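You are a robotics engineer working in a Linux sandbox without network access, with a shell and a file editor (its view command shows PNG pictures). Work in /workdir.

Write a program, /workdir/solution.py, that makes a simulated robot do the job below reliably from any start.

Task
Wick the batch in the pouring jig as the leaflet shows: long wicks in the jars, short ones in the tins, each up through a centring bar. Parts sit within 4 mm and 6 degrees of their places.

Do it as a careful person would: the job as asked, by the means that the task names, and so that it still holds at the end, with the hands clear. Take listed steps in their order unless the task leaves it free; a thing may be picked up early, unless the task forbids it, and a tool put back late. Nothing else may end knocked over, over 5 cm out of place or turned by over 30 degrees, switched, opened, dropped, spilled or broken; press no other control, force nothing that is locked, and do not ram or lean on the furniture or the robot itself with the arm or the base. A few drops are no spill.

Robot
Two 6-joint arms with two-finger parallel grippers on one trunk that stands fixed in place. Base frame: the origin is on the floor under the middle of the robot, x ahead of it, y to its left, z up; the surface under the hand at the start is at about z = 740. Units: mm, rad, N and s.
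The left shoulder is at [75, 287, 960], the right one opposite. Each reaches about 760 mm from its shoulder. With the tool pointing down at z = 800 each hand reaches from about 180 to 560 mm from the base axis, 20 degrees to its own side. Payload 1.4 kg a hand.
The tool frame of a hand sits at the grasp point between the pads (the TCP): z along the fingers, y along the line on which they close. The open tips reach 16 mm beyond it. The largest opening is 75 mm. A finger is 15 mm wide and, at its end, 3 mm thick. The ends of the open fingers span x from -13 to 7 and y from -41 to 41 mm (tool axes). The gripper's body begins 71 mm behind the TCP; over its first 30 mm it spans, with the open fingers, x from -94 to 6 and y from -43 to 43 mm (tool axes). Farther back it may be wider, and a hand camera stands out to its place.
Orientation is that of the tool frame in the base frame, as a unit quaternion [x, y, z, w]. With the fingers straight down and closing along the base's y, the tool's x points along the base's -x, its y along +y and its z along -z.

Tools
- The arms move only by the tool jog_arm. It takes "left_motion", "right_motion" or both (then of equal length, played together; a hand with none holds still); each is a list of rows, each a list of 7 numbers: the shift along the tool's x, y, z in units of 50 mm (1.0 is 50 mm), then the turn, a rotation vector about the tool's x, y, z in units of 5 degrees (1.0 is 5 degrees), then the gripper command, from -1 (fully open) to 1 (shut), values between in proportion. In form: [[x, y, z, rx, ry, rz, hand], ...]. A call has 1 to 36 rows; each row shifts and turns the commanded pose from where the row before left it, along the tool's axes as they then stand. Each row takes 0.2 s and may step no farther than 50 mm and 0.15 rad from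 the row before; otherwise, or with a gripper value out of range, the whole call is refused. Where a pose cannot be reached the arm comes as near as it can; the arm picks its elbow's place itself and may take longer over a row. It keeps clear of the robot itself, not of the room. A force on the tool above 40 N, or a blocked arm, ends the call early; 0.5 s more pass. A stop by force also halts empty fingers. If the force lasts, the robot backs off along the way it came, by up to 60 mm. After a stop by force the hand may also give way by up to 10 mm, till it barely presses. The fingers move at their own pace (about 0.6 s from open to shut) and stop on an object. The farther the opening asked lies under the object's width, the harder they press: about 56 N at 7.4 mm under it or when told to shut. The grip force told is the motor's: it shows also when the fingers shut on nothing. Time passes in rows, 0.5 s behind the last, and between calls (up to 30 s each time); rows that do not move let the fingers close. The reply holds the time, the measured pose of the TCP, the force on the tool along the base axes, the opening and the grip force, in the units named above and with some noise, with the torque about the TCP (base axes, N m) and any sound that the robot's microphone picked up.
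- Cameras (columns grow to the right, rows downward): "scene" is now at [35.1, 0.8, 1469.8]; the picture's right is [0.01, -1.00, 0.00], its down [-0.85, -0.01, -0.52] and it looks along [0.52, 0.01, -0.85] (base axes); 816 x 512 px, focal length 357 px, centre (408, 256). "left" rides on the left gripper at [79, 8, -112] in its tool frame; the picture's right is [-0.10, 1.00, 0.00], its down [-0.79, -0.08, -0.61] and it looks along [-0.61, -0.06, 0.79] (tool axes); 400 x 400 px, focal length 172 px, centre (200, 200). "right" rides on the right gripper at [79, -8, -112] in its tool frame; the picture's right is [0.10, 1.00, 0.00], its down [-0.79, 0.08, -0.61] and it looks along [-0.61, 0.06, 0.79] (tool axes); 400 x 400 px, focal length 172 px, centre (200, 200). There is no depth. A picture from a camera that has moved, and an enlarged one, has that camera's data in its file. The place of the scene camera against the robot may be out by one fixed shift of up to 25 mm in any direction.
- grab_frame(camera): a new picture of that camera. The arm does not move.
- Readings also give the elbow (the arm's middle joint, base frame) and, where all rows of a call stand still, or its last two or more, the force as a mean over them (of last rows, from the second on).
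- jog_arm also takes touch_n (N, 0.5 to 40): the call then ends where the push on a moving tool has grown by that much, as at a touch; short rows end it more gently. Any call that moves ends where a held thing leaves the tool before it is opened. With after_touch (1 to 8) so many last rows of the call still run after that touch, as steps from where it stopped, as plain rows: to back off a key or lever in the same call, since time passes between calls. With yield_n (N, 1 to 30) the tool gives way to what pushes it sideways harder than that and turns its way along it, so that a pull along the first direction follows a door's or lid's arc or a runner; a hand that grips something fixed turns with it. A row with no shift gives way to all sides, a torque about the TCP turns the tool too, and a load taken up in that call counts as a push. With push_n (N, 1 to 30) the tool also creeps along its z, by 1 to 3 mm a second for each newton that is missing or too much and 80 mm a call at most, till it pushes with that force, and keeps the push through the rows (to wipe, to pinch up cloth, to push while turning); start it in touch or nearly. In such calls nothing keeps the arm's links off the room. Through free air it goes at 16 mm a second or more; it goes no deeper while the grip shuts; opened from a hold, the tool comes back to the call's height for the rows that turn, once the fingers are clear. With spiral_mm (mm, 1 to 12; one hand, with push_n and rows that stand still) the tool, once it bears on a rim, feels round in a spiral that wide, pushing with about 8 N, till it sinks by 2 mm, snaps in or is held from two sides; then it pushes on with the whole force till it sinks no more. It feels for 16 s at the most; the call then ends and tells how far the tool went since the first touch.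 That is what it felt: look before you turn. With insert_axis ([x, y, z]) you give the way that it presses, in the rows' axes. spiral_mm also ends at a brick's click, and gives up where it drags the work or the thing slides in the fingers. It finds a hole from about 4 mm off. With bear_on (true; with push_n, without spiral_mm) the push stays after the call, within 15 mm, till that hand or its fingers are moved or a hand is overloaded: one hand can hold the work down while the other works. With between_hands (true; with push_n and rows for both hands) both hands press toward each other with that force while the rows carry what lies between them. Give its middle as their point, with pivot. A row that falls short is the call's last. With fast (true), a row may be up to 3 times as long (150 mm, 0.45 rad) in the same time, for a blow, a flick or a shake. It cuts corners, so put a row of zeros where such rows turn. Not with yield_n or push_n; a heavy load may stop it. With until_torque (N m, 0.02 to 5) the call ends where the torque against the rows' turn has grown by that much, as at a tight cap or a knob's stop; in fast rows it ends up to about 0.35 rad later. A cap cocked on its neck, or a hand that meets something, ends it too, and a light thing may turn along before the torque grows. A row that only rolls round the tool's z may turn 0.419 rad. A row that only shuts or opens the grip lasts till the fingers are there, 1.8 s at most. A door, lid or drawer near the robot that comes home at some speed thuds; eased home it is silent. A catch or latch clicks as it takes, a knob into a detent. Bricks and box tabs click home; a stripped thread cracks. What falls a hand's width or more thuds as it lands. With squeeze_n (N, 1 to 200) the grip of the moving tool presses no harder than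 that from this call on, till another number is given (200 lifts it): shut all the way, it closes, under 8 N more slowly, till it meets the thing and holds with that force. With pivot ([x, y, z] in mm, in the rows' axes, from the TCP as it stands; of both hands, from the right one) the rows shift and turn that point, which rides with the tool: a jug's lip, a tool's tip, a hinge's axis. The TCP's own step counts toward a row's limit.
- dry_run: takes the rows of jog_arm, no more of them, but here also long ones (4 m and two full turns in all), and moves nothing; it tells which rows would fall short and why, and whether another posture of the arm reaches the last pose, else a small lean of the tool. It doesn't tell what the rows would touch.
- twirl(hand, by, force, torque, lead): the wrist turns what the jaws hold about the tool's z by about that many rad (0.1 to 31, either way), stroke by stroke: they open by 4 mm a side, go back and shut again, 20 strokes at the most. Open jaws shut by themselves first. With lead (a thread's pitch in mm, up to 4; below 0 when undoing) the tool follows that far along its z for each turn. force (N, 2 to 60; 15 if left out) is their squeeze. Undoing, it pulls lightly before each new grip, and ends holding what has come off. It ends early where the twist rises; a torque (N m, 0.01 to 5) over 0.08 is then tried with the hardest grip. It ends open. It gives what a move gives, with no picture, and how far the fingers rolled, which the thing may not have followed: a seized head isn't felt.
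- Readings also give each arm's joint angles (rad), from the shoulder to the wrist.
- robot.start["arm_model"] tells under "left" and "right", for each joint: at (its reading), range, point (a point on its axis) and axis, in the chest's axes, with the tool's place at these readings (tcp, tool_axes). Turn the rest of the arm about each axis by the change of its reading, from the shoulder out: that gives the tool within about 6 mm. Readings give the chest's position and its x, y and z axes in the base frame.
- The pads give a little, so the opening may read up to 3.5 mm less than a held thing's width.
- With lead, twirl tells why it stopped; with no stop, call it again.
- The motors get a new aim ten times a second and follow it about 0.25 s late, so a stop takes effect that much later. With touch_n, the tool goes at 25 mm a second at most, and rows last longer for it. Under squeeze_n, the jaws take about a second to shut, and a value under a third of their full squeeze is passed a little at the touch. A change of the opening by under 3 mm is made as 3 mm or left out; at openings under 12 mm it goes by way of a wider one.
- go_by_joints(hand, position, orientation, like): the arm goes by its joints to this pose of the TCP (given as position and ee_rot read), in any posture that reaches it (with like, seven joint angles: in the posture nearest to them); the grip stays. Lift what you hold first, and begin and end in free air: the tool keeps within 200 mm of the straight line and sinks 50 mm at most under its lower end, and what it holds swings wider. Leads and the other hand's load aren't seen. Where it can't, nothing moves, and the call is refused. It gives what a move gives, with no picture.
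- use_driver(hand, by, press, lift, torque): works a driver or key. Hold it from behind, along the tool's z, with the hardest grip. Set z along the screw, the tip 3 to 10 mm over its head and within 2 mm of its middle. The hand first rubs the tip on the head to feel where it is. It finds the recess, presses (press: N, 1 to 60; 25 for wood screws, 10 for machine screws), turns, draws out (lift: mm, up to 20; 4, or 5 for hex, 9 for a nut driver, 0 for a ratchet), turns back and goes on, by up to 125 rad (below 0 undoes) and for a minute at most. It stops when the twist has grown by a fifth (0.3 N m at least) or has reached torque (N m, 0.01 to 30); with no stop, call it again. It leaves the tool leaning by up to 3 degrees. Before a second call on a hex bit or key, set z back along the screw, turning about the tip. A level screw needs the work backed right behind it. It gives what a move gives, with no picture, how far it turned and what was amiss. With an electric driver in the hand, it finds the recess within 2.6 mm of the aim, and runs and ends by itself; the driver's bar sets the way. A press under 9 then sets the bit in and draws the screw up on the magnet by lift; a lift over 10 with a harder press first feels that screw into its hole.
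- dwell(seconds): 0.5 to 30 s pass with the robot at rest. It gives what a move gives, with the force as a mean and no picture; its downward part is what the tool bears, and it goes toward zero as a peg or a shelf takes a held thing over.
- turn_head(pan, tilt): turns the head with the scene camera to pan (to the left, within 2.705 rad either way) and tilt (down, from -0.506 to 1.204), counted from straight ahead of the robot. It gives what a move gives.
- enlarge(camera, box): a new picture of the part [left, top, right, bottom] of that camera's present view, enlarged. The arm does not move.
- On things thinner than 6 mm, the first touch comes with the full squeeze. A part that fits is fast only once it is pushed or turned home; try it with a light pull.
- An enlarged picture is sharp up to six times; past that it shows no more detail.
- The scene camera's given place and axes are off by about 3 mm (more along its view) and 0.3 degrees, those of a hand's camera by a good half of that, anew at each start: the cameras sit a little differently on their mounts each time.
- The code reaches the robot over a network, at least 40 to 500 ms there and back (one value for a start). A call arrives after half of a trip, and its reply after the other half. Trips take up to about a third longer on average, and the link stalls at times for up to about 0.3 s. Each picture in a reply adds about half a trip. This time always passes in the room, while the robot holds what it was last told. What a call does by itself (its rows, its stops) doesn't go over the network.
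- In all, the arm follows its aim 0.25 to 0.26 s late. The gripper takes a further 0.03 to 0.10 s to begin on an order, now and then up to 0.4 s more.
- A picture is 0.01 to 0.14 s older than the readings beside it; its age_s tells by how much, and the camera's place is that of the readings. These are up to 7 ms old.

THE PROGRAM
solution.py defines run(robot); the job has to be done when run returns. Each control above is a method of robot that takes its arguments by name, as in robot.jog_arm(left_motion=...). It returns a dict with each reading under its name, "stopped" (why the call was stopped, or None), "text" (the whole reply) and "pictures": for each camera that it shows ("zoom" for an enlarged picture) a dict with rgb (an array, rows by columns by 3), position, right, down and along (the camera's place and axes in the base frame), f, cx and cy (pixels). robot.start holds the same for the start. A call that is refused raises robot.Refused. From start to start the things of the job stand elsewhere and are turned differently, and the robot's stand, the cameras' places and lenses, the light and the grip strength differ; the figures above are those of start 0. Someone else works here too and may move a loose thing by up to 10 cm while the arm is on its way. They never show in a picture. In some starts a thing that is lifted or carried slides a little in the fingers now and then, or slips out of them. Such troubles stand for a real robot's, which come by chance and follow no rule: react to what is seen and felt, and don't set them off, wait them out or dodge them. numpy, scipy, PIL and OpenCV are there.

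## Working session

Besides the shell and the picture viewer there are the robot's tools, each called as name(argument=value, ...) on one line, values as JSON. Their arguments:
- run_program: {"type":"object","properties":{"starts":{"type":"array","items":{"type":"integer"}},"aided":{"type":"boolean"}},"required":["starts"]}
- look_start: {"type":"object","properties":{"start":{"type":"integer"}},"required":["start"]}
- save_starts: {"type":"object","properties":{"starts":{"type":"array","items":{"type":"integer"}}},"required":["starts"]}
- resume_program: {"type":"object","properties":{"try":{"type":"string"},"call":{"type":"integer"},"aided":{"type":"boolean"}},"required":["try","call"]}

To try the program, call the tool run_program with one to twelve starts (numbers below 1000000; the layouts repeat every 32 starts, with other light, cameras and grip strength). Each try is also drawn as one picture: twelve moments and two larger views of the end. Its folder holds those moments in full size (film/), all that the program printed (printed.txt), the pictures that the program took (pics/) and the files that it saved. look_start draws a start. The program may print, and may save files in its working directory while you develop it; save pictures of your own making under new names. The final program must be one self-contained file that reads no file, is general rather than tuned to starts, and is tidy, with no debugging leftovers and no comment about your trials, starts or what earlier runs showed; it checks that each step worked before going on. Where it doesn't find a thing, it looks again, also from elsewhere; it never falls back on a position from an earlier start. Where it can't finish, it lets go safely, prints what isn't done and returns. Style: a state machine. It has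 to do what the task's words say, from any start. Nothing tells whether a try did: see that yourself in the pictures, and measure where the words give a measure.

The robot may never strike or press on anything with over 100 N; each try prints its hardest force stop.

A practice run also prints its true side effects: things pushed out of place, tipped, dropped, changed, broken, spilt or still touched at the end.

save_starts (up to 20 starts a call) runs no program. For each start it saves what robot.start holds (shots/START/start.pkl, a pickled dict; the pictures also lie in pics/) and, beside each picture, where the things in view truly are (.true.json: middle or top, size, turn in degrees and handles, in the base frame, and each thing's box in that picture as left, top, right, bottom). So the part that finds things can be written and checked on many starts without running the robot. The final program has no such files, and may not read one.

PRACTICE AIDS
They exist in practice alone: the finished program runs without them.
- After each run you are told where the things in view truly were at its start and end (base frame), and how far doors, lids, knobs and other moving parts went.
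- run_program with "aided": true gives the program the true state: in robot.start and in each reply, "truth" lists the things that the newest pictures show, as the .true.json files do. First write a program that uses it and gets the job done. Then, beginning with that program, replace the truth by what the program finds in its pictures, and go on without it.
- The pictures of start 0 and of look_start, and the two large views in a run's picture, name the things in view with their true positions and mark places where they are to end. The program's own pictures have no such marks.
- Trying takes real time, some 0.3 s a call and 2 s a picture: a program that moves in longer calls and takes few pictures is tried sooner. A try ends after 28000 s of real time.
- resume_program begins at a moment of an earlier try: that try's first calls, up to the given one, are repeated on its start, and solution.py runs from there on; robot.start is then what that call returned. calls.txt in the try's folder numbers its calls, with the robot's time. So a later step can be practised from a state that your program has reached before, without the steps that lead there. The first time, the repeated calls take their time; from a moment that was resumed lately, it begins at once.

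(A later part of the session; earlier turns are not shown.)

run_program(starts=[12], aided=true)

```text
start 12: the program ran to its end; ended at 375 s after 259 calls; force stops 0; side effects: none; picture: runs/016_start12/film.png
truly, at the start (base frame, mm): amber jar middle [348.0, 233.0, 774.0], turned 124.0 degrees; long wick middle [374.0, -238.0, 789.0], turned -63.0 degrees; centring bar middle [282.0, 77.0, 748.0], turned -94.0 degrees; low tin middle [613.0, -186.0, 760.0], turned 169.0 degrees; short wick middle [527.0, 169.0, 775.0], turned -94.0 degrees; centring bar middle [352.0, 22.0, 748.0], turned 157.0 degrees; amber jar middle [552.0, -24.0, 774.0], turned -2.0 degrees; long wick middle [373.0, -335.0, 789.0], turned -122.0 degrees; centring bar middle [305.0, -79.0, 748.0], turned -19.0 degrees; low tin middle [537.0, -281.0, 760.0], turned 156.0 degrees; short wick middle [608.0, 202.0, 775.0], turned -79.0 degrees; centring bar middle [597.0, 103.0, 748.0], turned 161.0 degrees; amber jar middle [508.0, -177.0, 774.0], turned 101.0 degrees; long wick middle [422.0, -333.0, 789.0], turned -98.0 degrees; centring bar middle [322.0, -285.0, 748.0], turned 104.0 degrees; rotor hub middle [340.0, -590.0, 755.0], turned -90.0 degrees
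truly, at the end (base frame, mm): amber jar middle [348.0, 233.0, 774.0], turned 124.0 degrees; long wick middle [374.0, -238.0, 789.0], turned -63.0 degrees; centring bar middle [282.0, 77.0, 748.0], turned -94.0 degrees; low tin middle [613.0, -186.0, 760.0], turned 169.0 degrees; short wick middle [527.0, 169.0, 775.0], turned -94.0 degrees; centring bar middle [352.0, 22.0, 748.0], turned 157.0 degrees; amber jar middle [552.0, -24.0, 774.0], turned -2.0 degrees; long wick middle [373.0, -335.0, 789.0], turned -122.0 degrees; centring bar middle [305.0, -79.0, 748.0], turned -19.0 degrees; low tin middle [537.0, -281.0, 760.0], turned 156.0 degrees; short wick middle [608.0, 202.0, 775.0], turned -79.0 degrees; centring bar middle [597.0, 103.0, 748.0], turned 161.0 degrees; amber jar middle [508.0, -177.0, 774.0], turned 101.0 degrees; long wick middle [422.0, -333.0, 789.0], turned -98.0 degrees; centring bar middle [322.0, -285.0, 748.0], turned 104.0 degrees; rotor hub middle [340.0, -590.0, 755.0], turned -90.0 degrees
side 0.4489710844806467
side2 -0.03669618149868281
back 0.4735230095151246
front 0.35110169657992474
0 leeway 0.44630887126485086 0.7168855506520528
-20 leeway 0.26037060952087243 0.55524272999112
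tilt -20 true tilt -19.8 tcp height 15.9 model clearance -0.9 F [-1.2 -2.   9.3] contact [-14.  19.  12.]
-30 leeway 0.06796434469101453 0.32975061719041077
-38 leeway -0.08807888896197147 0.14404588252365436
-46 leeway -0.2471693612271224 -0.05156574691578264
-54 leeway -0.4114151820642027 -0.2701514350766856
0 leeway 0.44630887126485086 0.7168855506520528
40 leeway 0.8319419507724315 0.7233885111828124
tilt 40 true tilt 40.1 tcp height 12.4 model clearance -4.8 F [-5.7 -0.8 12.4] contact [10. 21.  7.]
48 leeway 0.6870149105956291 0.6029586223874097
tilt 48 true tilt 48.1 tcp height 11.4 model clearance -4.9 F [-8.3 -2.4 11.7] contact [ 9. 23.  7.]
56 leeway 0.5536136314761895 0.505963065541704
tilt 56 true tilt 55.7 tcp height 12.8 model clearance -5.5 F [-4.2 -1.2 14.1] contact [  89.    0. -108.]
```

```bash
cd /workdir && ls && wc -l src/*.py && cat build.sh && cat src/10_geometry.py src/20_vision.py
```

```text
build.sh
c1.py
c2.py
c3.py
c4.py
c5.py
c6.py
c7.py
core.py
dev.py
ed.py
harness.py
kin.py
kin0.py
lib0.py
mont.py
mos.py
pics
pics.py
probe.py
probe_reach.py
runs
scal.pkl
shots
solution.py
src
src_v14b
start0
t1.py
t10.py
t11.py
t12.py
t13.py
t14.py
t15.py
t16.py
t17.py
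t18.py
t19.py
t2.py
t20.py
t21.py
t22.py
t23.py
t24.py
t25.py
t26.py
t27.py
t3.py
t4.py
t5.py
t6.py
t7.py
t8.py
t9.py
util.py
v
vis0.py
  171 src/10_geometry.py
  328 src/20_vision.py
  244 src/30_find.py
  310 src/40_arm.py
  144 src/50_plan.py
  426 src/60_job.py
 1623 total
#!/bin/bash
# build.sh            -> core.py (module for offline use)
# build.sh clean      -> also solution.py = core.py
# build.sh FILE...    -> also solution.py = core.py + FILEs
cd /workdir; cat src/[0-9]*.py > core.py
if [ "$1" = clean ]; then cp core.py solution.py; elif [ -n "$1" ]; then cat core.py "$@" > solution.py; fi
"""Wick a batch of candles in the pouring jig.

Tins go into pockets 2 and 4 and jars into 1, 3 and 5; then come the short wicks, the long
wicks, and the centring bars, first on the tins and then on the jars.

The head camera finds the things. Each hand camera then fits edge models of the jig and the
parts, which tells where the hand really is and how a part sits in it. Units: mm and rad.
"""
import collections
import enum
import functools
import itertools

import cv2
import numpy as np
from scipy.optimize import linear_sum_assignment
from scipy.spatial import ConvexHull, cKDTree
from scipy.spatial.transform import Rotation

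# --------------------------------------------------------------------------------------
# The things of the job. Each has its origin in the middle of its foot, with z up.
# --------------------------------------------------------------------------------------

TABLE = 740.0
JIG, JAR, TIN, LONG_WICK, SHORT_WICK, BAR = 'jig', 'jar', 'tin', 'long wick', 'short wick', 'bar'
FINGERS = 'fingers'
VESSELS = (JAR, TIN)
WICKS = (LONG_WICK, SHORT_WICK)
COUNT = {JAR: 3, TIN: 2, LONG_WICK: 3, SHORT_WICK: 2, BAR: 5}
HEIGHT = {JIG: 20.5, JAR: 68.0, TIN: 40.0, LONG_WICK: 98.0, SHORT_WICK: 70.0, BAR: 16.0}
HALF = {JIG: (45.0, 205.0), BAR: (35.0, 10.0)}
PITCH, POCKET_RADIUS, POCKET_MOUTH = 80.0, 27.6, 29.5
VESSEL_RADIUS, DISC_RADIUS, STEM_RADIUS = 27.0, 10.0, 1.6
SEAT, FLOOR, LUG = 12.5, 5.2, 6.0
UP = np.array([0.0, 0.0, 1.0])


def turn(axis, angle):
    """The rotation about the axis 'x', 'y' or 'z'."""
    c, s = np.cos(angle), np.sin(angle)
    i, j = {'x': (1, 2), 'y': (2, 0), 'z': (0, 1)}[axis]
    matrix = np.eye(3)
    matrix[i, i], matrix[i, j], matrix[j, i], matrix[j, j] = c, -s, s, c
    return matrix


def frame(position=(0, 0, 0), rotation=None):
    pose = np.eye(4)
    pose[:3, 3] = position
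    if rotation is not None:
        pose[:3, :3] = rotation
    return pose


def inverse(pose):
    return frame(-pose[:3, 3] @ pose[:3, :3], pose[:3, :3].T)


def carry(pose, points):
    return np.asarray(points, float) @ pose[:3, :3].T + pose[:3, 3]


def nudge(pose, step):
    """The pose shifted by step[:3] and turned about its own origin by step[3:]."""
    spin = cv2.Rodrigues(np.asarray(step[3:], float))[0]
    return frame(pose[:3, 3] + step[:3], spin @ pose[:3, :3])


def step_between(start, end):
    """The step that nudges one pose into the other."""
    spin = Rotation.from_matrix(end[:3, :3] @ start[:3, :3].T)
    return np.r_[end[:3, 3] - start[:3, 3], spin.as_rotvec()]


def shifted(pose, shift):
    return frame(pose[:3, 3] + shift, pose[:3, :3])


def raised(pose, height):
    """The pose, lifted to this height if it is lower."""
    return shifted(pose, max(height - pose[2, 3], 0) * UP)


def swing(start, end):
    """The least rotation that takes one unit vector to the other."""
    axis = np.cross(start, end)
    return cv2.Rodrigues(unit(axis) * np.arctan2(np.linalg.norm(axis), start @ end))[0]


def lean(pose):
    return np.arccos(np.clip(pose[2, 2], -1, 1))


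def heading(pose):
    return np.arctan2(pose[1, 0], pose[0, 0])


def wrap(angle, period=2 * np.pi):
    return (angle + period / 2) % period - period / 2


def unit(vectors):
    return vectors / (np.linalg.norm(vectors, axis=-1, keepdims=True) + 1e-12)


def grid(*axes):
    return np.stack(np.meshgrid(*axes, indexing='ij'), -1).reshape(-1, len(axes)).astype(float)


def compass(count):
    """Level unit vectors, evenly spread."""
    angle = (np.arange(count) + 0.5) * 2 * np.pi / count
    return np.stack([np.cos(angle), np.sin(angle), np.zeros(count)], 1)


def faces(corners):
    """The planes (normal, offset) of the convex solid round these corners."""
    return np.unique(ConvexHull(corners).equations.round(4), axis=0)


def blocked(eye, points, planes):
    """Which points a convex solid hides from the eye."""
    at_eye = planes[:, :3] @ eye + planes[:, 3]
    slope = (points - eye) @ planes[:, :3].T
    cut = -at_eye / np.where(np.abs(slope) < 1e-9, 1e-9, slope)
    enter = np.where(slope < 0, cut, 0.0).max(1)
    leave = np.where(slope >= 0, cut, 1.0).min(1)
    return enter < leave


@functools.lru_cache(None)
def solid(kind):
    """A convex stand-in for the thing, for what it hides."""
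    top = HEIGHT[kind]
    if kind in HALF:
        (x, y), bottom = HALF[kind], LUG if kind == BAR else 0.0
        return faces(grid([-x - 0.5, x + 0.5], [-y - 0.5, y + 0.5], [bottom, top - 0.1]))
    rim = compass(16) * (VESSEL_RADIUS + 1.0 if kind in VESSELS else STEM_RADIUS + 1.0)
    return faces(np.vstack([rim, rim + top * UP]))


class Thing:
    """The jig or a part, where it is believed to be."""

    def __init__(self, kind, pose):
        self.kind, self.pose, self.pinched = kind, pose, False

    def hides(self, eye, points):
        """Which points the thing hides from the eye. Vessels and pockets can be looked into."""
        back, top = inverse(self.pose), HEIGHT[self.kind]
        eye, points = carry(back, eye), carry(back, points)
        hidden = blocked(eye, points, solid(self.kind))
        if self.kind in (JIG, *VESSELS) and eye[2] > top:
            mouth = eye + (points - eye) * (eye[2] - top) / np.maximum(eye[2] - points[:, 2:], 1)
            middle = np.round(points / PITCH) * [0, PITCH * (self.kind == JIG), 0]
            hidden &= np.max([np.hypot(*(at - middle)[:, :2].T) for at in (mouth, points)], 0) > VESSEL_RADIUS - 4
        return hidden

    @property
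    def position(self):
        return self.pose[:3, 3]

    @property
    def top(self):
        return carry(self.pose, HEIGHT[self.kind] * UP)


def standing(kind, xy, yaw=0.0):
    return Thing(kind, frame([xy[0], xy[1], TABLE], turn('z', yaw)))


# --------------------------------------------------------------------------------------
# Pictures, and edge models fitted to them
# --------------------------------------------------------------------------------------

STEP, YELLOW, RIDGE = range(3)
BAR_HUE = np.array([-0.35, 0.9, -0.42])
FAINT = 0.06


class View:
    """A picture and enlarged parts of it, pasted into one."""

    def __init__(self, pictures):
        pictures = sorted(pictures, key=lambda picture: picture['f'])
        sharpest = pictures[-1]
        axes = np.stack([sharpest[name] for name in ('right', 'down', 'along')], 1)
        self.pose = frame(sharpest['position'], Rotation.from_matrix(axes).as_matrix())
        self.f = sharpest['f']
        boxes = np.array([np.r_[-p['cx'], -p['cy'], np.array(p['rgb'].shape[1::-1]) - (p['cx'], p['cy'])]
                          * self.f / p['f'] for p in pictures])
        self.centre = -boxes[:, :2].min(0)
        size = tuple((boxes[:, 2:].max(0) + self.centre).astype(int))
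        rgb = np.zeros((size[1], size[0], 3), np.uint8)
        self.grain = np.zeros(size[::-1], np.float32)
        for picture, box in zip(pictures, boxes + np.tile(self.centre, 2)):
            scale = self.f / picture['f']
            warp = np.c_[scale * np.eye(2), box[:2] + scale / 2 - 0.5]
            cv2.warpAffine(np.ascontiguousarray(picture['rgb'], np.uint8), warp, size, rgb,
                           cv2.INTER_CUBIC, cv2.BORDER_TRANSPARENT)
            left, top, right, bottom = np.round(box + scale * np.array([3, 3, -3, -3])).astype(int)
            self.grain[top:bottom, left:right] = scale
        self.tone = cv2.GaussianBlur(np.log(rgb.astype(np.float32) + 12), (0, 0), 0.7)
        self.screens = []

    @property
    def eye(self):
        return self.pose[:3, 3]

    def depth(self, points):
        return (points - self.eye) @ self.pose[:3, 2]

    def project(self, points):
        local = (points - self.eye) @ self.pose[:3, :3]
        return self.centre + self.f * local[..., :2] / np.maximum(local[..., 2:], 1.0)

    def sample(self, pixels, image=None):
        image = self.tone if image is None else image
        flat = pixels.reshape(-1, 2)
        padded = np.zeros((len(flat) // 1024 + 1, 1024, 2), np.float32)
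        padded.reshape(-1, 2)[:len(flat)] = np.clip(flat - 0.5, -9, 9999)
        found = cv2.remap(image, padded, None, cv2.INTER_LINEAR, borderMode=cv2.BORDER_REPLICATE)
        return found.reshape(-1, *image.shape[2:])[:len(flat)].reshape(*pixels.shape[:-1], *image.shape[2:])

    def shows(self, points, others=()):
        """Which points lie in the picture with neither the gripper nor these things before them."""
        seen = (self.depth(points) > 30) & (self.sample(self.project(points), self.grain) > 0.9)
        for pose, planes in self.screens:
            back = inverse(self.pose @ pose)
            seen[seen] = ~blocked(carry(back, self.eye), carry(back, points[seen]), planes)
        for thing in others:
            seen[seen] = ~thing.hides(self.eye, points[seen])
        return seen


def line(start, end, count, outward, style=STEP):
    """Edge marks, one a row: point, direction, outward side, style."""
    start, end = np.array(start, float), np.array(end, float)
    points = start + (np.arange(count)[:, None] + 0.5) / count * (end - start)
    return np.c_[points, np.tile(np.r_[unit(end - start), outward, style], (count, 1))]


def ring(centre, radius, count, eye=None, facing=(-2, 2)):
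    """Edge marks on a level circle, where its outward side faces the eye by so much."""
    out = compass(count)
    points = np.array(centre, float) + radius * out
    marks = np.c_[points, np.cross(UP, out), out, np.full(count, STEP)]
    if eye is None:
        return marks
    toward = (out * unit((eye - points) * [1, 1, 0])).sum(1)
    return marks[(toward > facing[0]) & (toward < facing[1])]


def box_edges(low, high, eye, spacing, style, inset, creases=False):
    """Edge marks on a box's outline, and with creases also between the faces in view."""
    corners, marks = np.array([low, high], float), []
    for along in range(3):
        i, j = (axis for axis in range(3) if axis != along)
        for a, b in itertools.product((0, 1), repeat=2):
            lit = [(eye[axis] - corners[side, axis]) * (2 * side - 1) > 0 for axis, side in ((i, a), (j, b))]
            if sum(lit) == 1 or (creases and all(lit)):
                ends, outward = corners.copy(), np.zeros(3)
                ends[:, i], ends[:, j] = corners[a, i], corners[b, j]
                ends[:, along] += inset, -inset
                outward[i], outward[j] = 2 * a - 1, 2 * b - 1
                count = int((ends[1, along] - ends[0, along]) / spacing)
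                if count > 0:
                    marks.append(line(*ends, count, unit(outward), style))
    return np.vstack(marks)


def jig_edges(eye):
    (x, y), top = HALF[JIG], HEIGHT[JIG]
    marks = [box_edges((0.1 - x, 0.1 - y, 0.8), (x - 0.1, y - 0.1, top), eye, 6, STEP, 9, creases=True)]
    for offset in PITCH * np.arange(-2, 3):
        marks += [ring((0, offset, top + 1.5), POCKET_MOUTH, 36, eye, (0.5, 2)),
                  ring((0, offset, top - 1.5), POCKET_RADIUS, 36, eye, (-2, -0.5)),
                  ring((0, offset, SEAT + 0.5), POCKET_RADIUS, 36, eye, (-2, -0.5))]
    return np.vstack(marks)


def vessel_edges(kind, eye):
    top, radius = HEIGHT[kind], VESSEL_RADIUS - 0.2
    marks = [ring((top - 0.5) * UP, radius, 60)]
    if kind == JAR:
        marks.append(ring(top * UP, radius - 2.7, 40))
    away = np.hypot(*eye[:2])
    if away > radius + 5:
        marks.append(ring(1.2 * UP, radius + 0.2, 48, eye, (0.1, 2)))
        for side in (-1, 1):
            out = turn('z', side * np.arccos(radius / away)) @ (eye * [1, 1, 0]) / away
            marks.append(line(radius * out + 3 * UP, radius * out + (top - 3) * UP, int(top / 4), out))
    return np.vstack(marks)


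def wick_edges(kind, eye, pinched):
    """A pinched wick gives along the line of the fingers, so the sides of its foot tell nothing."""
    top, toward = HEIGHT[kind], unit(eye * [1, 1, 0])
    across = np.cross(UP, toward)
    tip = line(top * UP - 0.3 * across, top * UP + 0.3 * across, 3, UP)
    foot = [ring(1.3 * UP, DISC_RADIUS, 96, eye, facing) for facing in ((-0.97, -0.8), (0.85, 2))] if pinched else \
        [ring(1.3 * UP, DISC_RADIUS, 32, eye, (-0.95, 2))]
    return np.vstack([*foot, tip, line(14 * UP, (top - 3) * UP, int(top / 2.5), across, RIDGE)])


def bar_edges(eye):
    (x, y), top = HALF[BAR], HEIGHT[BAR]
    body = box_edges((0.3 - x, -y, LUG + 0.2), (x - 0.3, y, top - 0.3), eye, 2.0, YELLOW, 2.5)
    unclear = (body[:, 2] < top - 1) & (np.abs(body[:, 0]) > 23)
    lugs = ring(0.3 * UP, 33.0, 100, eye, (0.5, 2))
    lugs[:, 9] = YELLOW
    return np.vstack([body[~unclear], lugs[np.abs(lugs[:, 1]) < 8], ring((top - 0.5) * UP, 2.2, 10)])


def finger_edges():
    """The outline of the open fingers, in the tool frame."""
    outer = np.array([[8, 39.8, 5.8], [8, 43.2, -13.2], [8, 44.2, -17.2], [8, 50.7, -32.2]])
    inner = np.array([[-5, 37.5, 13.8], [-10, 37.5, 8.3], [-11, 37.5, 6.8], [-20, 37.5, -4.2]])
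    return np.vstack([line(*(path[k:k + 2] * [1, side, 1]), 10, (0, out * side, 0))
                      for side in (-1, 1) for path, out in ((outer, 1), (inner, -1)) for k in (0, 2)])


def edges(view, thing, others=()):
    """The thing's edge marks that the view should show, in the base frame."""
    eye, kind = carry(inverse(thing.pose), view.eye), thing.kind
    marks = (jig_edges(eye) if kind == JIG else bar_edges(eye) if kind == BAR else
             vessel_edges(kind, eye) if kind in VESSELS else
             wick_edges(kind, eye, thing.pinched) if kind in WICKS else finger_edges())
    marks[:, :9] = (marks[:, :9].reshape(-1, 3) @ thing.pose[:3, :3].T).reshape(-1, 9)
    marks[:, :3] += thing.position
    return marks[view.shows(marks[:, :3], [other for other in others if other is not thing])]


class Probe:
    """Edge marks as they lie in a view, with the means to feel for the edges there."""

    def __init__(self, view, marks):
        self.view, self.points, self.style = view, marks[:, :3], marks[:, 9]
        self.pixels = view.project(self.points)
        self.along = unit(view.project(self.points + 0.1 * marks[:, 3:6]) - self.pixels)
        self.across = self.along[:, ::-1] * [-1, 1]
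        outward = view.project(self.points + 0.1 * marks[:, 6:9]) - self.pixels
        self.across *= np.where((self.across * outward).sum(1) < 0, -1, 1)[:, None]
        self.scale = view.f / view.depth(self.points)
        self.grain = np.maximum(view.sample(self.pixels, view.grain), 0.3 * self.scale)

    def strength(self, pixels, blur=0.0):
        """How much each of these pixels (..., marks, 2) looks like its mark's edge."""
        ridge = self.style == RIDGE
        gap = np.maximum(self.grain, blur * self.scale) + ridge * 1.2 * STEM_RADIUS * self.scale
        inner, outer = (self.view.sample(pixels + side * gap[:, None] * self.across) for side in (-1, 1))
        found = np.linalg.norm(inner - outer, axis=-1)
        yellow = self.style == YELLOW
        found[..., yellow] = np.maximum((inner - outer)[..., yellow, :] @ BAR_HUE, 0)
        if ridge.any():
            spread = (0.6 * STEM_RADIUS * self.scale[:, None] * self.across)[ridge]
            middle = sum(self.view.sample(pixels[..., ridge, :] + side * spread) for side in (-1, 0, 1)) / 3
            both = ((middle - inner[..., ridge, :]) * (middle - outer[..., ridge, :])).sum(-1)
            found[..., ridge] = np.sqrt(np.maximum(both, 0))
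        return found

    def seek(self, reach):
        """How far (mm) across each mark the likeliest edge within reach lies, and its strength."""
        reach = np.maximum(reach * self.scale, 2.0 * self.grain)
        share = np.linspace(-1, 1, 25)
        pixels = self.pixels + (share[:, None] * reach)[..., None] * self.across
        found = sum(self.strength(pixels + side * self.grain[:, None] * self.along) for side in (-1, 0, 1)) / 3
        peak = (found[1:-1] >= found[:-2]) & (found[1:-1] > found[2:])
        best = (found[1:-1] * peak * np.exp(-share[1:-1, None] ** 2)).argmax(0)
        column = np.arange(len(best))
        before, at, after = (found[best + k, column] for k in range(3))
        fine = np.clip(0.5 * (before - after) / np.minimum(before - 2 * at + after, -1e-6), -0.5, 0.5)
        return (share[best + 1] + fine / 12) * reach / self.scale, at * peak[best, column]

    def sway(self, about):
        """How far (mm) each mark moves across itself for a small step of its body about a point."""
        axes = self.view.pose[:3, :3]
        slant = (self.across * (self.pixels - self.view.centre)).sum(1) / self.view.f
        push = self.across @ axes[:, :2].T - slant[:, None] * axes[:, 2]
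        return np.c_[push, np.cross(self.points - about, push)]

    def score(self, steps, about, blur):
        """How well the marks lie on edges after each of these steps of their body."""
        spins = Rotation.from_rotvec(steps[:, 3:]).as_matrix()
        scores = []
        for part in np.array_split(np.arange(len(steps)), len(steps) // 500 + 1):
            points = (self.points - about) @ spins[part].transpose(0, 2, 1) + about + steps[part, None, :3]
            found = self.strength(self.view.project(points), blur)
            scores.append((found / (found + 0.25)).mean(1))
        return np.concatenate(scores)


def match(view, thing, others=()):
    """The share of the thing's edges that are where they should be, and how many are in view."""
    marks = edges(view, thing, others)
    if len(marks) < 8:
        return 0.0, len(marks)
    probe = Probe(view, marks)
    offset, strength = probe.seek(2.0)
    near = np.abs(offset) < 0.5 + 0.5 * probe.grain / probe.scale
    return float(np.mean(near & (strength > FAINT))), len(marks)


def fit(view, beliefs, others=(), doubt=None, about=None, taken=(0,) * 6, hunches=None, reaches=(3, 2, 1.5, 1.2)):
    """Move things, and with a doubt the camera too, till their edges lie on those in the view.

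    beliefs maps each thing to the covariance of a step of it; doubt is that of the camera's
    step about a point, of which some may be taken already. hunches has steps of things to
    begin from. Gives the camera's whole step and what doubt is left of it.
    """
    things = list(beliefs)
    about = view.eye.copy() if about is None else about
    pivot, starts = frame(about), [thing.pose for thing in things]
    mount = inverse(nudge(pivot, taken)) @ view.pose
    prior = np.zeros((len(things) * 6 + 6,) * 2)
    for k, covariance in enumerate([np.zeros((6, 6)) if doubt is None else doubt, *beliefs.values()]):
        prior[6 * k:6 * k + 6, 6 * k:6 * k + 6] = np.linalg.inv(covariance + 1e-10 * np.eye(6))
    steps, normal = np.hstack([taken, *((hunches or {}).get(thing, np.zeros(6)) for thing in things)]), prior
    for k, thing in enumerate(things, 1):
        thing.pose = nudge(thing.pose, steps[6 * k:6 * k + 6])
    for reach in reaches:
        slopes, gaps, noises = [np.zeros((0, len(prior)))], [[]], [[]]
        for k, thing in enumerate(things, 1):
            marks = edges(view, thing, others)
            if len(marks) < 8:
                continue
            probe = Probe(view, marks)
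            offset, strength = probe.seek(reach)
            slope = np.zeros((len(marks), len(prior)))
            slope[:, :6], slope[:, 6 * k:6 * k + 6] = -probe.sway(about), probe.sway(thing.position)
            found = strength > FAINT
            slopes.append(slope[found])
            gaps.append((offset + slope @ steps)[found])
            noises.append((0.25 + 0.3 * probe.grain / probe.scale)[found])
        slope, gap, noise = np.vstack(slopes), np.concatenate(gaps), np.concatenate(noises)
        for slack in (reach, reach / 2, reach / 4):
            weight = 0.15 / noise ** 2 / (1 + ((gap - slope @ steps) / np.maximum(noise, slack)) ** 2)
            normal = prior + slope.T @ (weight[:, None] * slope)
            steps = np.linalg.solve(normal, slope.T @ (weight * gap))
        view.pose = nudge(pivot, steps[:6]) @ mount
        for k, thing in enumerate(things, 1):
            thing.pose = nudge(starts[k - 1], steps[6 * k:6 * k + 6])
    return steps[:6], np.linalg.inv(normal)[:6, :6]


def spread(*sizes):
    """The covariance of a step with these standard deviations, in mm and in degrees."""
    return np.diag(np.r_[sizes[:3], np.radians(sizes[3:])] ** 2)


def on_table(kind, size):
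    """The covariance of a thing that stands upright somewhere near its believed place."""
    return spread(size, size, 0, 0, 0, 2 * size if kind in HALF else 0)


def catch(view, thing, others, steps, blur=1.5):
    """Move the thing by the one of these steps that lays its edges best."""
    marks = edges(view, thing, others)
    if len(marks) >= 8:
        scores = Probe(view, marks).score(steps, thing.position, blur)
        thing.pose = nudge(thing.pose, steps[scores.argmax()])


def hunt(view, marks, about, covariance, count):
    """The step of the marks' body, from among those the covariance allows, that lays them best."""
    best = np.zeros(6)
    if len(marks) < 8:
        return best
    probe, random = Probe(view, marks), np.random.default_rng(0)
    sway = probe.sway(about)
    for _ in range(8):
        width = np.sqrt(np.mean(((sway @ covariance) * sway).sum(1)))
        steps = best + random.multivariate_normal(np.zeros(6), covariance, count, check_valid='ignore')
        steps[0] = best
        leaders = steps[np.argsort(-probe.score(steps, about, np.clip(width / 3, 0.5, 5)))[:count // 50]]
        best, covariance = leaders[0], 0.15 * covariance + 0.15 * np.cov(leaders.T)
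        if width < 2:
            break
    return best


def refit(view, thing, others, near, far):
    """Fit a thing within the covariance near, or within far where that is clearly better. True if so."""
    start, fits = thing.pose, []
    for covariance in (near, far):
        thing.pose = start
        hunch = hunt(view, edges(view, thing, others), thing.position, covariance, 600)
        fit(view, {thing: covariance}, others, hunches={thing: hunch}, reaches=(2, 1.5, 1.2, 1.2))
        fits.append((match(view, thing, others)[0], thing.pose))
    farther = fits[1][0] > max(fits[0][0] + 0.15, 0.6)
    thing.pose, thing.fits = fits[farther][1], (fits[0][0], fits[1][0])
    return farther


def level_steps(kind, reach):
    shifts = np.arange(-reach, reach + 0.1, 1.5)
    return grid(shifts, shifts, [0], [0], [0], np.radians([-8, -4, 0, 4, 8]) if kind == BAR else [0])
```

```bash
cd /workdir && cat src/30_find.py
```

```text
# --------------------------------------------------------------------------------------
# Finding things anywhere on the table
# --------------------------------------------------------------------------------------

AREA_LOW, AREA_HIGH = np.array([130.0, -680.0]), np.array([860.0, 620.0])


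def warmth(tone):
    return tone[..., 0] - tone[..., 2]


def is_yellow(tone):
    return (tone @ [0.5, 0.5, -1.0] > 0.44) & (tone[..., 0] - tone[..., 1] < 0.29)


def is_table(tone):
    return warmth(tone) < -0.25


def plan_view(view, height, mm):
    """The view as from straight above, true to scale at this height over the table."""
    axes = view.pose[:3, :3]
    plane = np.c_[[0, mm, 0], [mm, 0, 0], np.r_[AREA_LOW, TABLE + height] - view.eye]
    lens = np.array([[view.f, 0, view.centre[0] - 0.5], [0, view.f, view.centre[1] - 0.5], [0, 0, 1]])
    size = tuple(((AREA_HIGH - AREA_LOW) / mm).astype(int)[::-1])
    return cv2.warpPerspective(view.tone, lens @ axes.T @ plane, size,
                               flags=cv2.INTER_LINEAR | cv2.WARP_INVERSE_MAP, borderMode=cv2.BORDER_REPLICATE)


def kernel_grid(reach, mm):
    steps = np.arange(-int(reach / mm), int(reach / mm) + 1) * mm
    return np.meshgrid(steps, steps, indexing='ij')


def peaks(response, least, apart, most):
    """The highest separate peaks, as (row, column)."""
    top = cv2.dilate(response, np.ones((apart, apart), np.uint8))
    cells = np.argwhere((response == top) & (response > least))
    return cells[np.argsort(-response[tuple(cells.T)])[:most]]


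def oblongs(mask, half, yaws, mm, least, most):
    """Places and turns at which an oblong of this size fills the mask."""
    x, y = kernel_grid(np.hypot(*half) + 10, mm)
    responses = []
    for yaw in yaws:
        c, s = np.cos(yaw), np.sin(yaw)
        outside = np.maximum(np.abs(c * x + s * y) - half[0], np.abs(c * y - s * x) - half[1])
        inner, border = outside < 0, (outside > 3) & (outside < 9)
        kernel = inner / inner.sum() - 0.5 * border / border.sum()
        responses.append(cv2.filter2D(mask.astype(np.float32), -1, kernel))
    which = np.argmax(responses, 0)
    return [(AREA_LOW + cell * mm, yaws[which[tuple(cell)]])
            for cell in peaks(np.max(responses, 0), least, int(24 / mm), most)]


def circles(view, height, radius, most):
    """Places of level circles at this height over the table."""
    flat = cv2.GaussianBlur(plan_view(view, height, 1.0), (0, 0), 0.8)
    gx, gy = cv2.Sobel(flat, -1, 0, 1) / 8, cv2.Sobel(flat, -1, 1, 0) / 8
    xx, yy, xy = (gx * gx).sum(2), (gy * gy).sum(2), (gx * gy).sum(2)
    size = np.sqrt(xx + yy) + 1e-6
    weight = 1 / (size * (size + 0.03))
    x, y = kernel_grid(radius + 3, 1.0)
    band = np.exp(-0.5 * (np.hypot(x, y) - radius) ** 2)
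    double = 2 * np.arctan2(y, x)
    response = (cv2.filter2D(weight * (xx - yy), -1, band * np.cos(double) / band.sum())
                + cv2.filter2D(weight * 2 * xy, -1, band * np.sin(double) / band.sum()))
    return [AREA_LOW + cell for cell in peaks(response, 0.12, 9, most)]


def find_jig(view):
    """The jig in a head view. Its known size also sets the view's camera right."""
    flat = plan_view(view, HEIGHT[JIG], 3.0)
    wood = (warmth(flat) > 0.2) & ~is_yellow(flat)
    for xy, yaw in oblongs(wood, HALF[JIG], np.radians(np.arange(-30, 31, 2)), 3.0, 0.4, 1):
        jig, given = standing(JIG, xy, yaw), view.pose
        rises = np.arange(-30, 31, 3)[:, None] * unit(jig.top - view.eye)
        steps = np.vstack([level_steps(JIG, 9) + np.r_[rise, 0, 0, 0] for rise in rises])
        catch(view, jig, [], steps, blur=2.0)
        view.pose = shifted(given, (TABLE - jig.position[2]) * UP)
        jig.pose[2, 3] = TABLE
        fit(view, {jig: on_table(JIG, 20)}, doubt=spread(0, 0, 10, 0.25, 0.25, 0.25), reaches=(5, 3, 2, 1.5, 1.2, 1.2))
        if match(view, jig)[0] > 0.5:
            return jig
        view.pose = given
    return None


def footprint_gap(one, other):
    """Roughly how far apart two things stand (below 0 where they would overlap)."""
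    if one.kind in HALF:
        rim = grid(*(np.linspace(-half, half, int(half / 4) + 2) for half in HALF[one.kind]), [0])
    else:
        rim = compass(16) * (VESSEL_RADIUS if one.kind in VESSELS else DISC_RADIUS)
    local = carry(inverse(other.pose) @ one.pose, rim)[:, :2]
    if other.kind in HALF:
        return (np.abs(local) - HALF[other.kind]).max(1).min()
    return np.hypot(*local.T).min() - (VESSEL_RADIUS if other.kind in VESSELS else DISC_RADIUS)


def stem_share(view, wick, others, low, high, slack=1.0):
    """The share of the stem between these heights that the view shows; None if it is hidden."""
    across = np.cross(UP, unit(view.eye - wick.position))
    marks = line(carry(wick.pose, low * UP), carry(wick.pose, high * UP), 16, across, RIDGE)
    marks = marks[view.shows(marks[:, :3], [other for other in others if other is not wick])]
    if len(marks) < 5:
        return None
    offset, strength = Probe(view, marks).seek(slack + 1.5)
    return float(np.mean((np.abs(offset) < slack) & (strength > FAINT)))


def stem_end(view, wick, others):
    """How far beyond its believed tip the wick's stem is seen to end; None if no end shows."""
    top, across = HEIGHT[wick.kind], np.cross(UP, unit(view.eye - wick.position))
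    marks = line(carry(wick.pose, (top - 20) * UP), carry(wick.pose, (top + 20) * UP), 80, across, RIDGE)
    offset, strength = Probe(view, marks).seek(1.5)
    stem = strength * (np.abs(offset) < 1.0)
    shown = view.shows(marks[:, :3], [other for other in others if other is not wick])
    stem = np.where(shown, stem / (stem + 0.1), np.nan)
    runs = np.lib.stride_tricks.sliding_window_view(stem, 12).mean(1)
    drops = np.nan_to_num(runs[:-12] - runs[12:])
    rounding = STEM_RADIUS * (1 / np.linalg.norm(np.cross(unit(wick.top - view.eye), wick.pose[:3, 2])) - 1)
    return (drops.argmax() + 12) / 2 - 20 - rounding if drops.max() > 0.35 else None


def find_tip(view, wick, others):
    """Fit a wick that stands in a vessel, and lean it till its tip is where the view has it."""
    refit(view, wick, others, spread(1.2, 1.2, 0, 1, 1, 0), spread(1.5, 1.5, 0, 4, 4, 0))
    beyond = stem_end(view, wick, others)
    if beyond is None or abs(beyond) > 8:
        return False
    ray = carry(wick.pose, (HEIGHT[wick.kind] + beyond) * UP) - view.eye
    tip = view.eye + ray * (wick.top[2] - view.eye[2]) / ray[2]
    wick.pose = frame(wick.position, swing(UP, unit(tip - wick.position)))
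    return True


def tones(view, thing, others, points):
    """The colours at those of these points of the thing that are in view."""
    points = carry(thing.pose, points)
    return view.sample(view.project(points[view.shows(points, [o for o in others if o is not thing])]))


def face_tones(view, thing, others):
    """The colours of a bar's top, a vessel's mouth or a wick's foot."""
    if thing.kind == BAR:
        points = grid(np.linspace(-30, 30, 10), [-5, 5], [HEIGHT[BAR]])
    elif thing.kind in VESSELS:
        points = np.vstack([compass(12) * radius for radius in (8, 19)]) + HEIGHT[thing.kind] * UP
    else:
        points = compass(12) * 6.5 + UP
    return tones(view, thing, others, points)


def right_colour(view, thing, others):
    """Whether the thing is amber, yellow or bare metal, as its kind asks."""
    tone = face_tones(view, thing, others)
    right = (is_yellow(tone) if thing.kind == BAR else warmth(tone) > 0.25 if thing.kind == JAR else
             np.abs(warmth(tone)) < 0.35)
    return len(right) < 4 or right.mean() > 0.6


def gone(view, thing, others):
    """Whether bare table shows where the thing should be."""
    tone = face_tones(view, thing, others)
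    return len(tone) >= 8 and is_table(tone).mean() > 0.6


def on_cloth(view, thing, others):
    """Whether the table's own colour shows round the thing's foot."""
    radius = {BAR: 24, JAR: 36, TIN: 36}.get(thing.kind, 17)
    tone = tones(view, thing, others, compass(24) * radius)
    return len(tone) > 0 and is_table(tone).mean() > (0.5 if thing.kind in WICKS else 0.25)


def sighting(view, thing, others):
    """How sure (0 to 1) the view makes it that the thing is there; None if it is hidden."""
    share, count = match(view, thing, others)
    if count < (40 if thing.kind in VESSELS else 20):
        return None
    if thing.kind in WICKS:
        stem = stem_share(view, thing, others, 14, HEIGHT[thing.kind] - 4)
        share = min(share, 1.0 if stem is None else stem)
    return share * right_colour(view, thing, others)


def sighted(view, thing, others):
    return (sighting(view, thing, others) or 0.0) > (0.7 if thing.kind in WICKS else 0.55)


def find_parts(view, known):
    """The parts that stand on the table in this view, apart from the known things."""
    bars = oblongs(is_yellow(plan_view(view, 13, 1.5)), HALF[BAR], np.radians(np.arange(0, 180, 7.5)), 1.5, 0.25, 12)
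    rounds = [[standing(JAR, xy) for xy in circles(view, HEIGHT[JAR], VESSEL_RADIUS - 1, 20)]
              + [standing(TIN, xy) for xy in circles(view, HEIGHT[TIN], VESSEL_RADIUS - 0.5, 20)],
              [standing(BAR, xy, yaw) for xy, yaw in bars],
              [standing(SHORT_WICK, xy) for xy in circles(view, 1.0, DISC_RADIUS, 90)]]
    found = []
    for guesses in rounds:
        rated = []
        for thing in guesses:
            others = known + found
            if all(footprint_gap(thing, other) > -8 for other in others) \
                    and on_cloth(view, thing, others) and right_colour(view, thing, others):
                catch(view, thing, others, level_steps(thing.kind, 6 if thing.kind == BAR else 3))
                fit(view, {thing: on_table(thing.kind, 4)}, others, reaches=(2, 1.5))
                rated.append((sighting(view, thing, others) or 0.0, thing))
        for _, thing in sorted(rated, key=lambda entry: -entry[0]):
            others = known + found
            if all(footprint_gap(thing, other) > -3 for other in others) and sighted(view, thing, others):
                found.append(thing)
    for wick in found:
        if wick.kind in WICKS and (stem_share(view, wick, known + found, 74, 94) or 0.0) > 0.6:
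            wick.kind = LONG_WICK
    return found


def surroundings(view, things):
    """Points on what else stands about, such as leaflets and other kits, and on the table."""
    mm = 4.0
    flat = plan_view(view, 0, mm)
    index = grid(*map(np.arange, flat.shape[:2]))
    cells = np.insert(AREA_LOW + mm * index, 2, TABLE, axis=1)
    shown = view.shows(cells, things).reshape(flat.shape[:2])
    table = is_table(flat) & shown
    colourful = (cv2.erode(np.uint8(shown), np.ones((5, 5))) > 0) & ~table & (np.ptp(flat, axis=2) > 0.24)
    colourful = cv2.morphologyEx(np.uint8(colourful & (flat.max(2) > 4.2)), cv2.MORPH_OPEN, np.ones((3, 3)))
    pale = np.uint8(shown & (flat.min(2) > np.median(flat[table][:, 2]) + 0.05))
    points = []
    for contour in cv2.findContours(pale, cv2.RETR_EXTERNAL, cv2.CHAIN_APPROX_SIMPLE)[0]:
        sheet = cv2.fillConvexPoly(np.zeros_like(pale), cv2.convexHull(contour), 1)
        if cv2.contourArea(contour) * mm ** 2 > 80 ** 2 and sheet[-1].any():
            colourful[sheet > 0] = 0
            columns = np.flatnonzero(sheet.any(0) & (np.cumsum(table, 0)[-1] > 25))[::2]
            foot = np.c_[AREA_LOW + mm * np.c_[sheet.argmax(0)[columns], columns], np.full(len(columns), TABLE)]
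            points += [foot + height * np.array([0.55, 0, 1]) for height in range(0, 200, 12)]
    marked = cells[(colourful.ravel() > 0) & (index % 2 == 0).all(1)]
    rays = (view.eye - marked) / (view.eye[2] - TABLE)
    points += [marked + height * rays for height in (10, 28, 46)]
    cloth = cv2.erode(cv2.morphologyEx(np.uint8(table), cv2.MORPH_CLOSE, np.ones((35, 35))), np.ones((21, 21)))
    return np.vstack(points), cells[(cloth.ravel() > 0) & (index % 4 == 0).all(1)]
```

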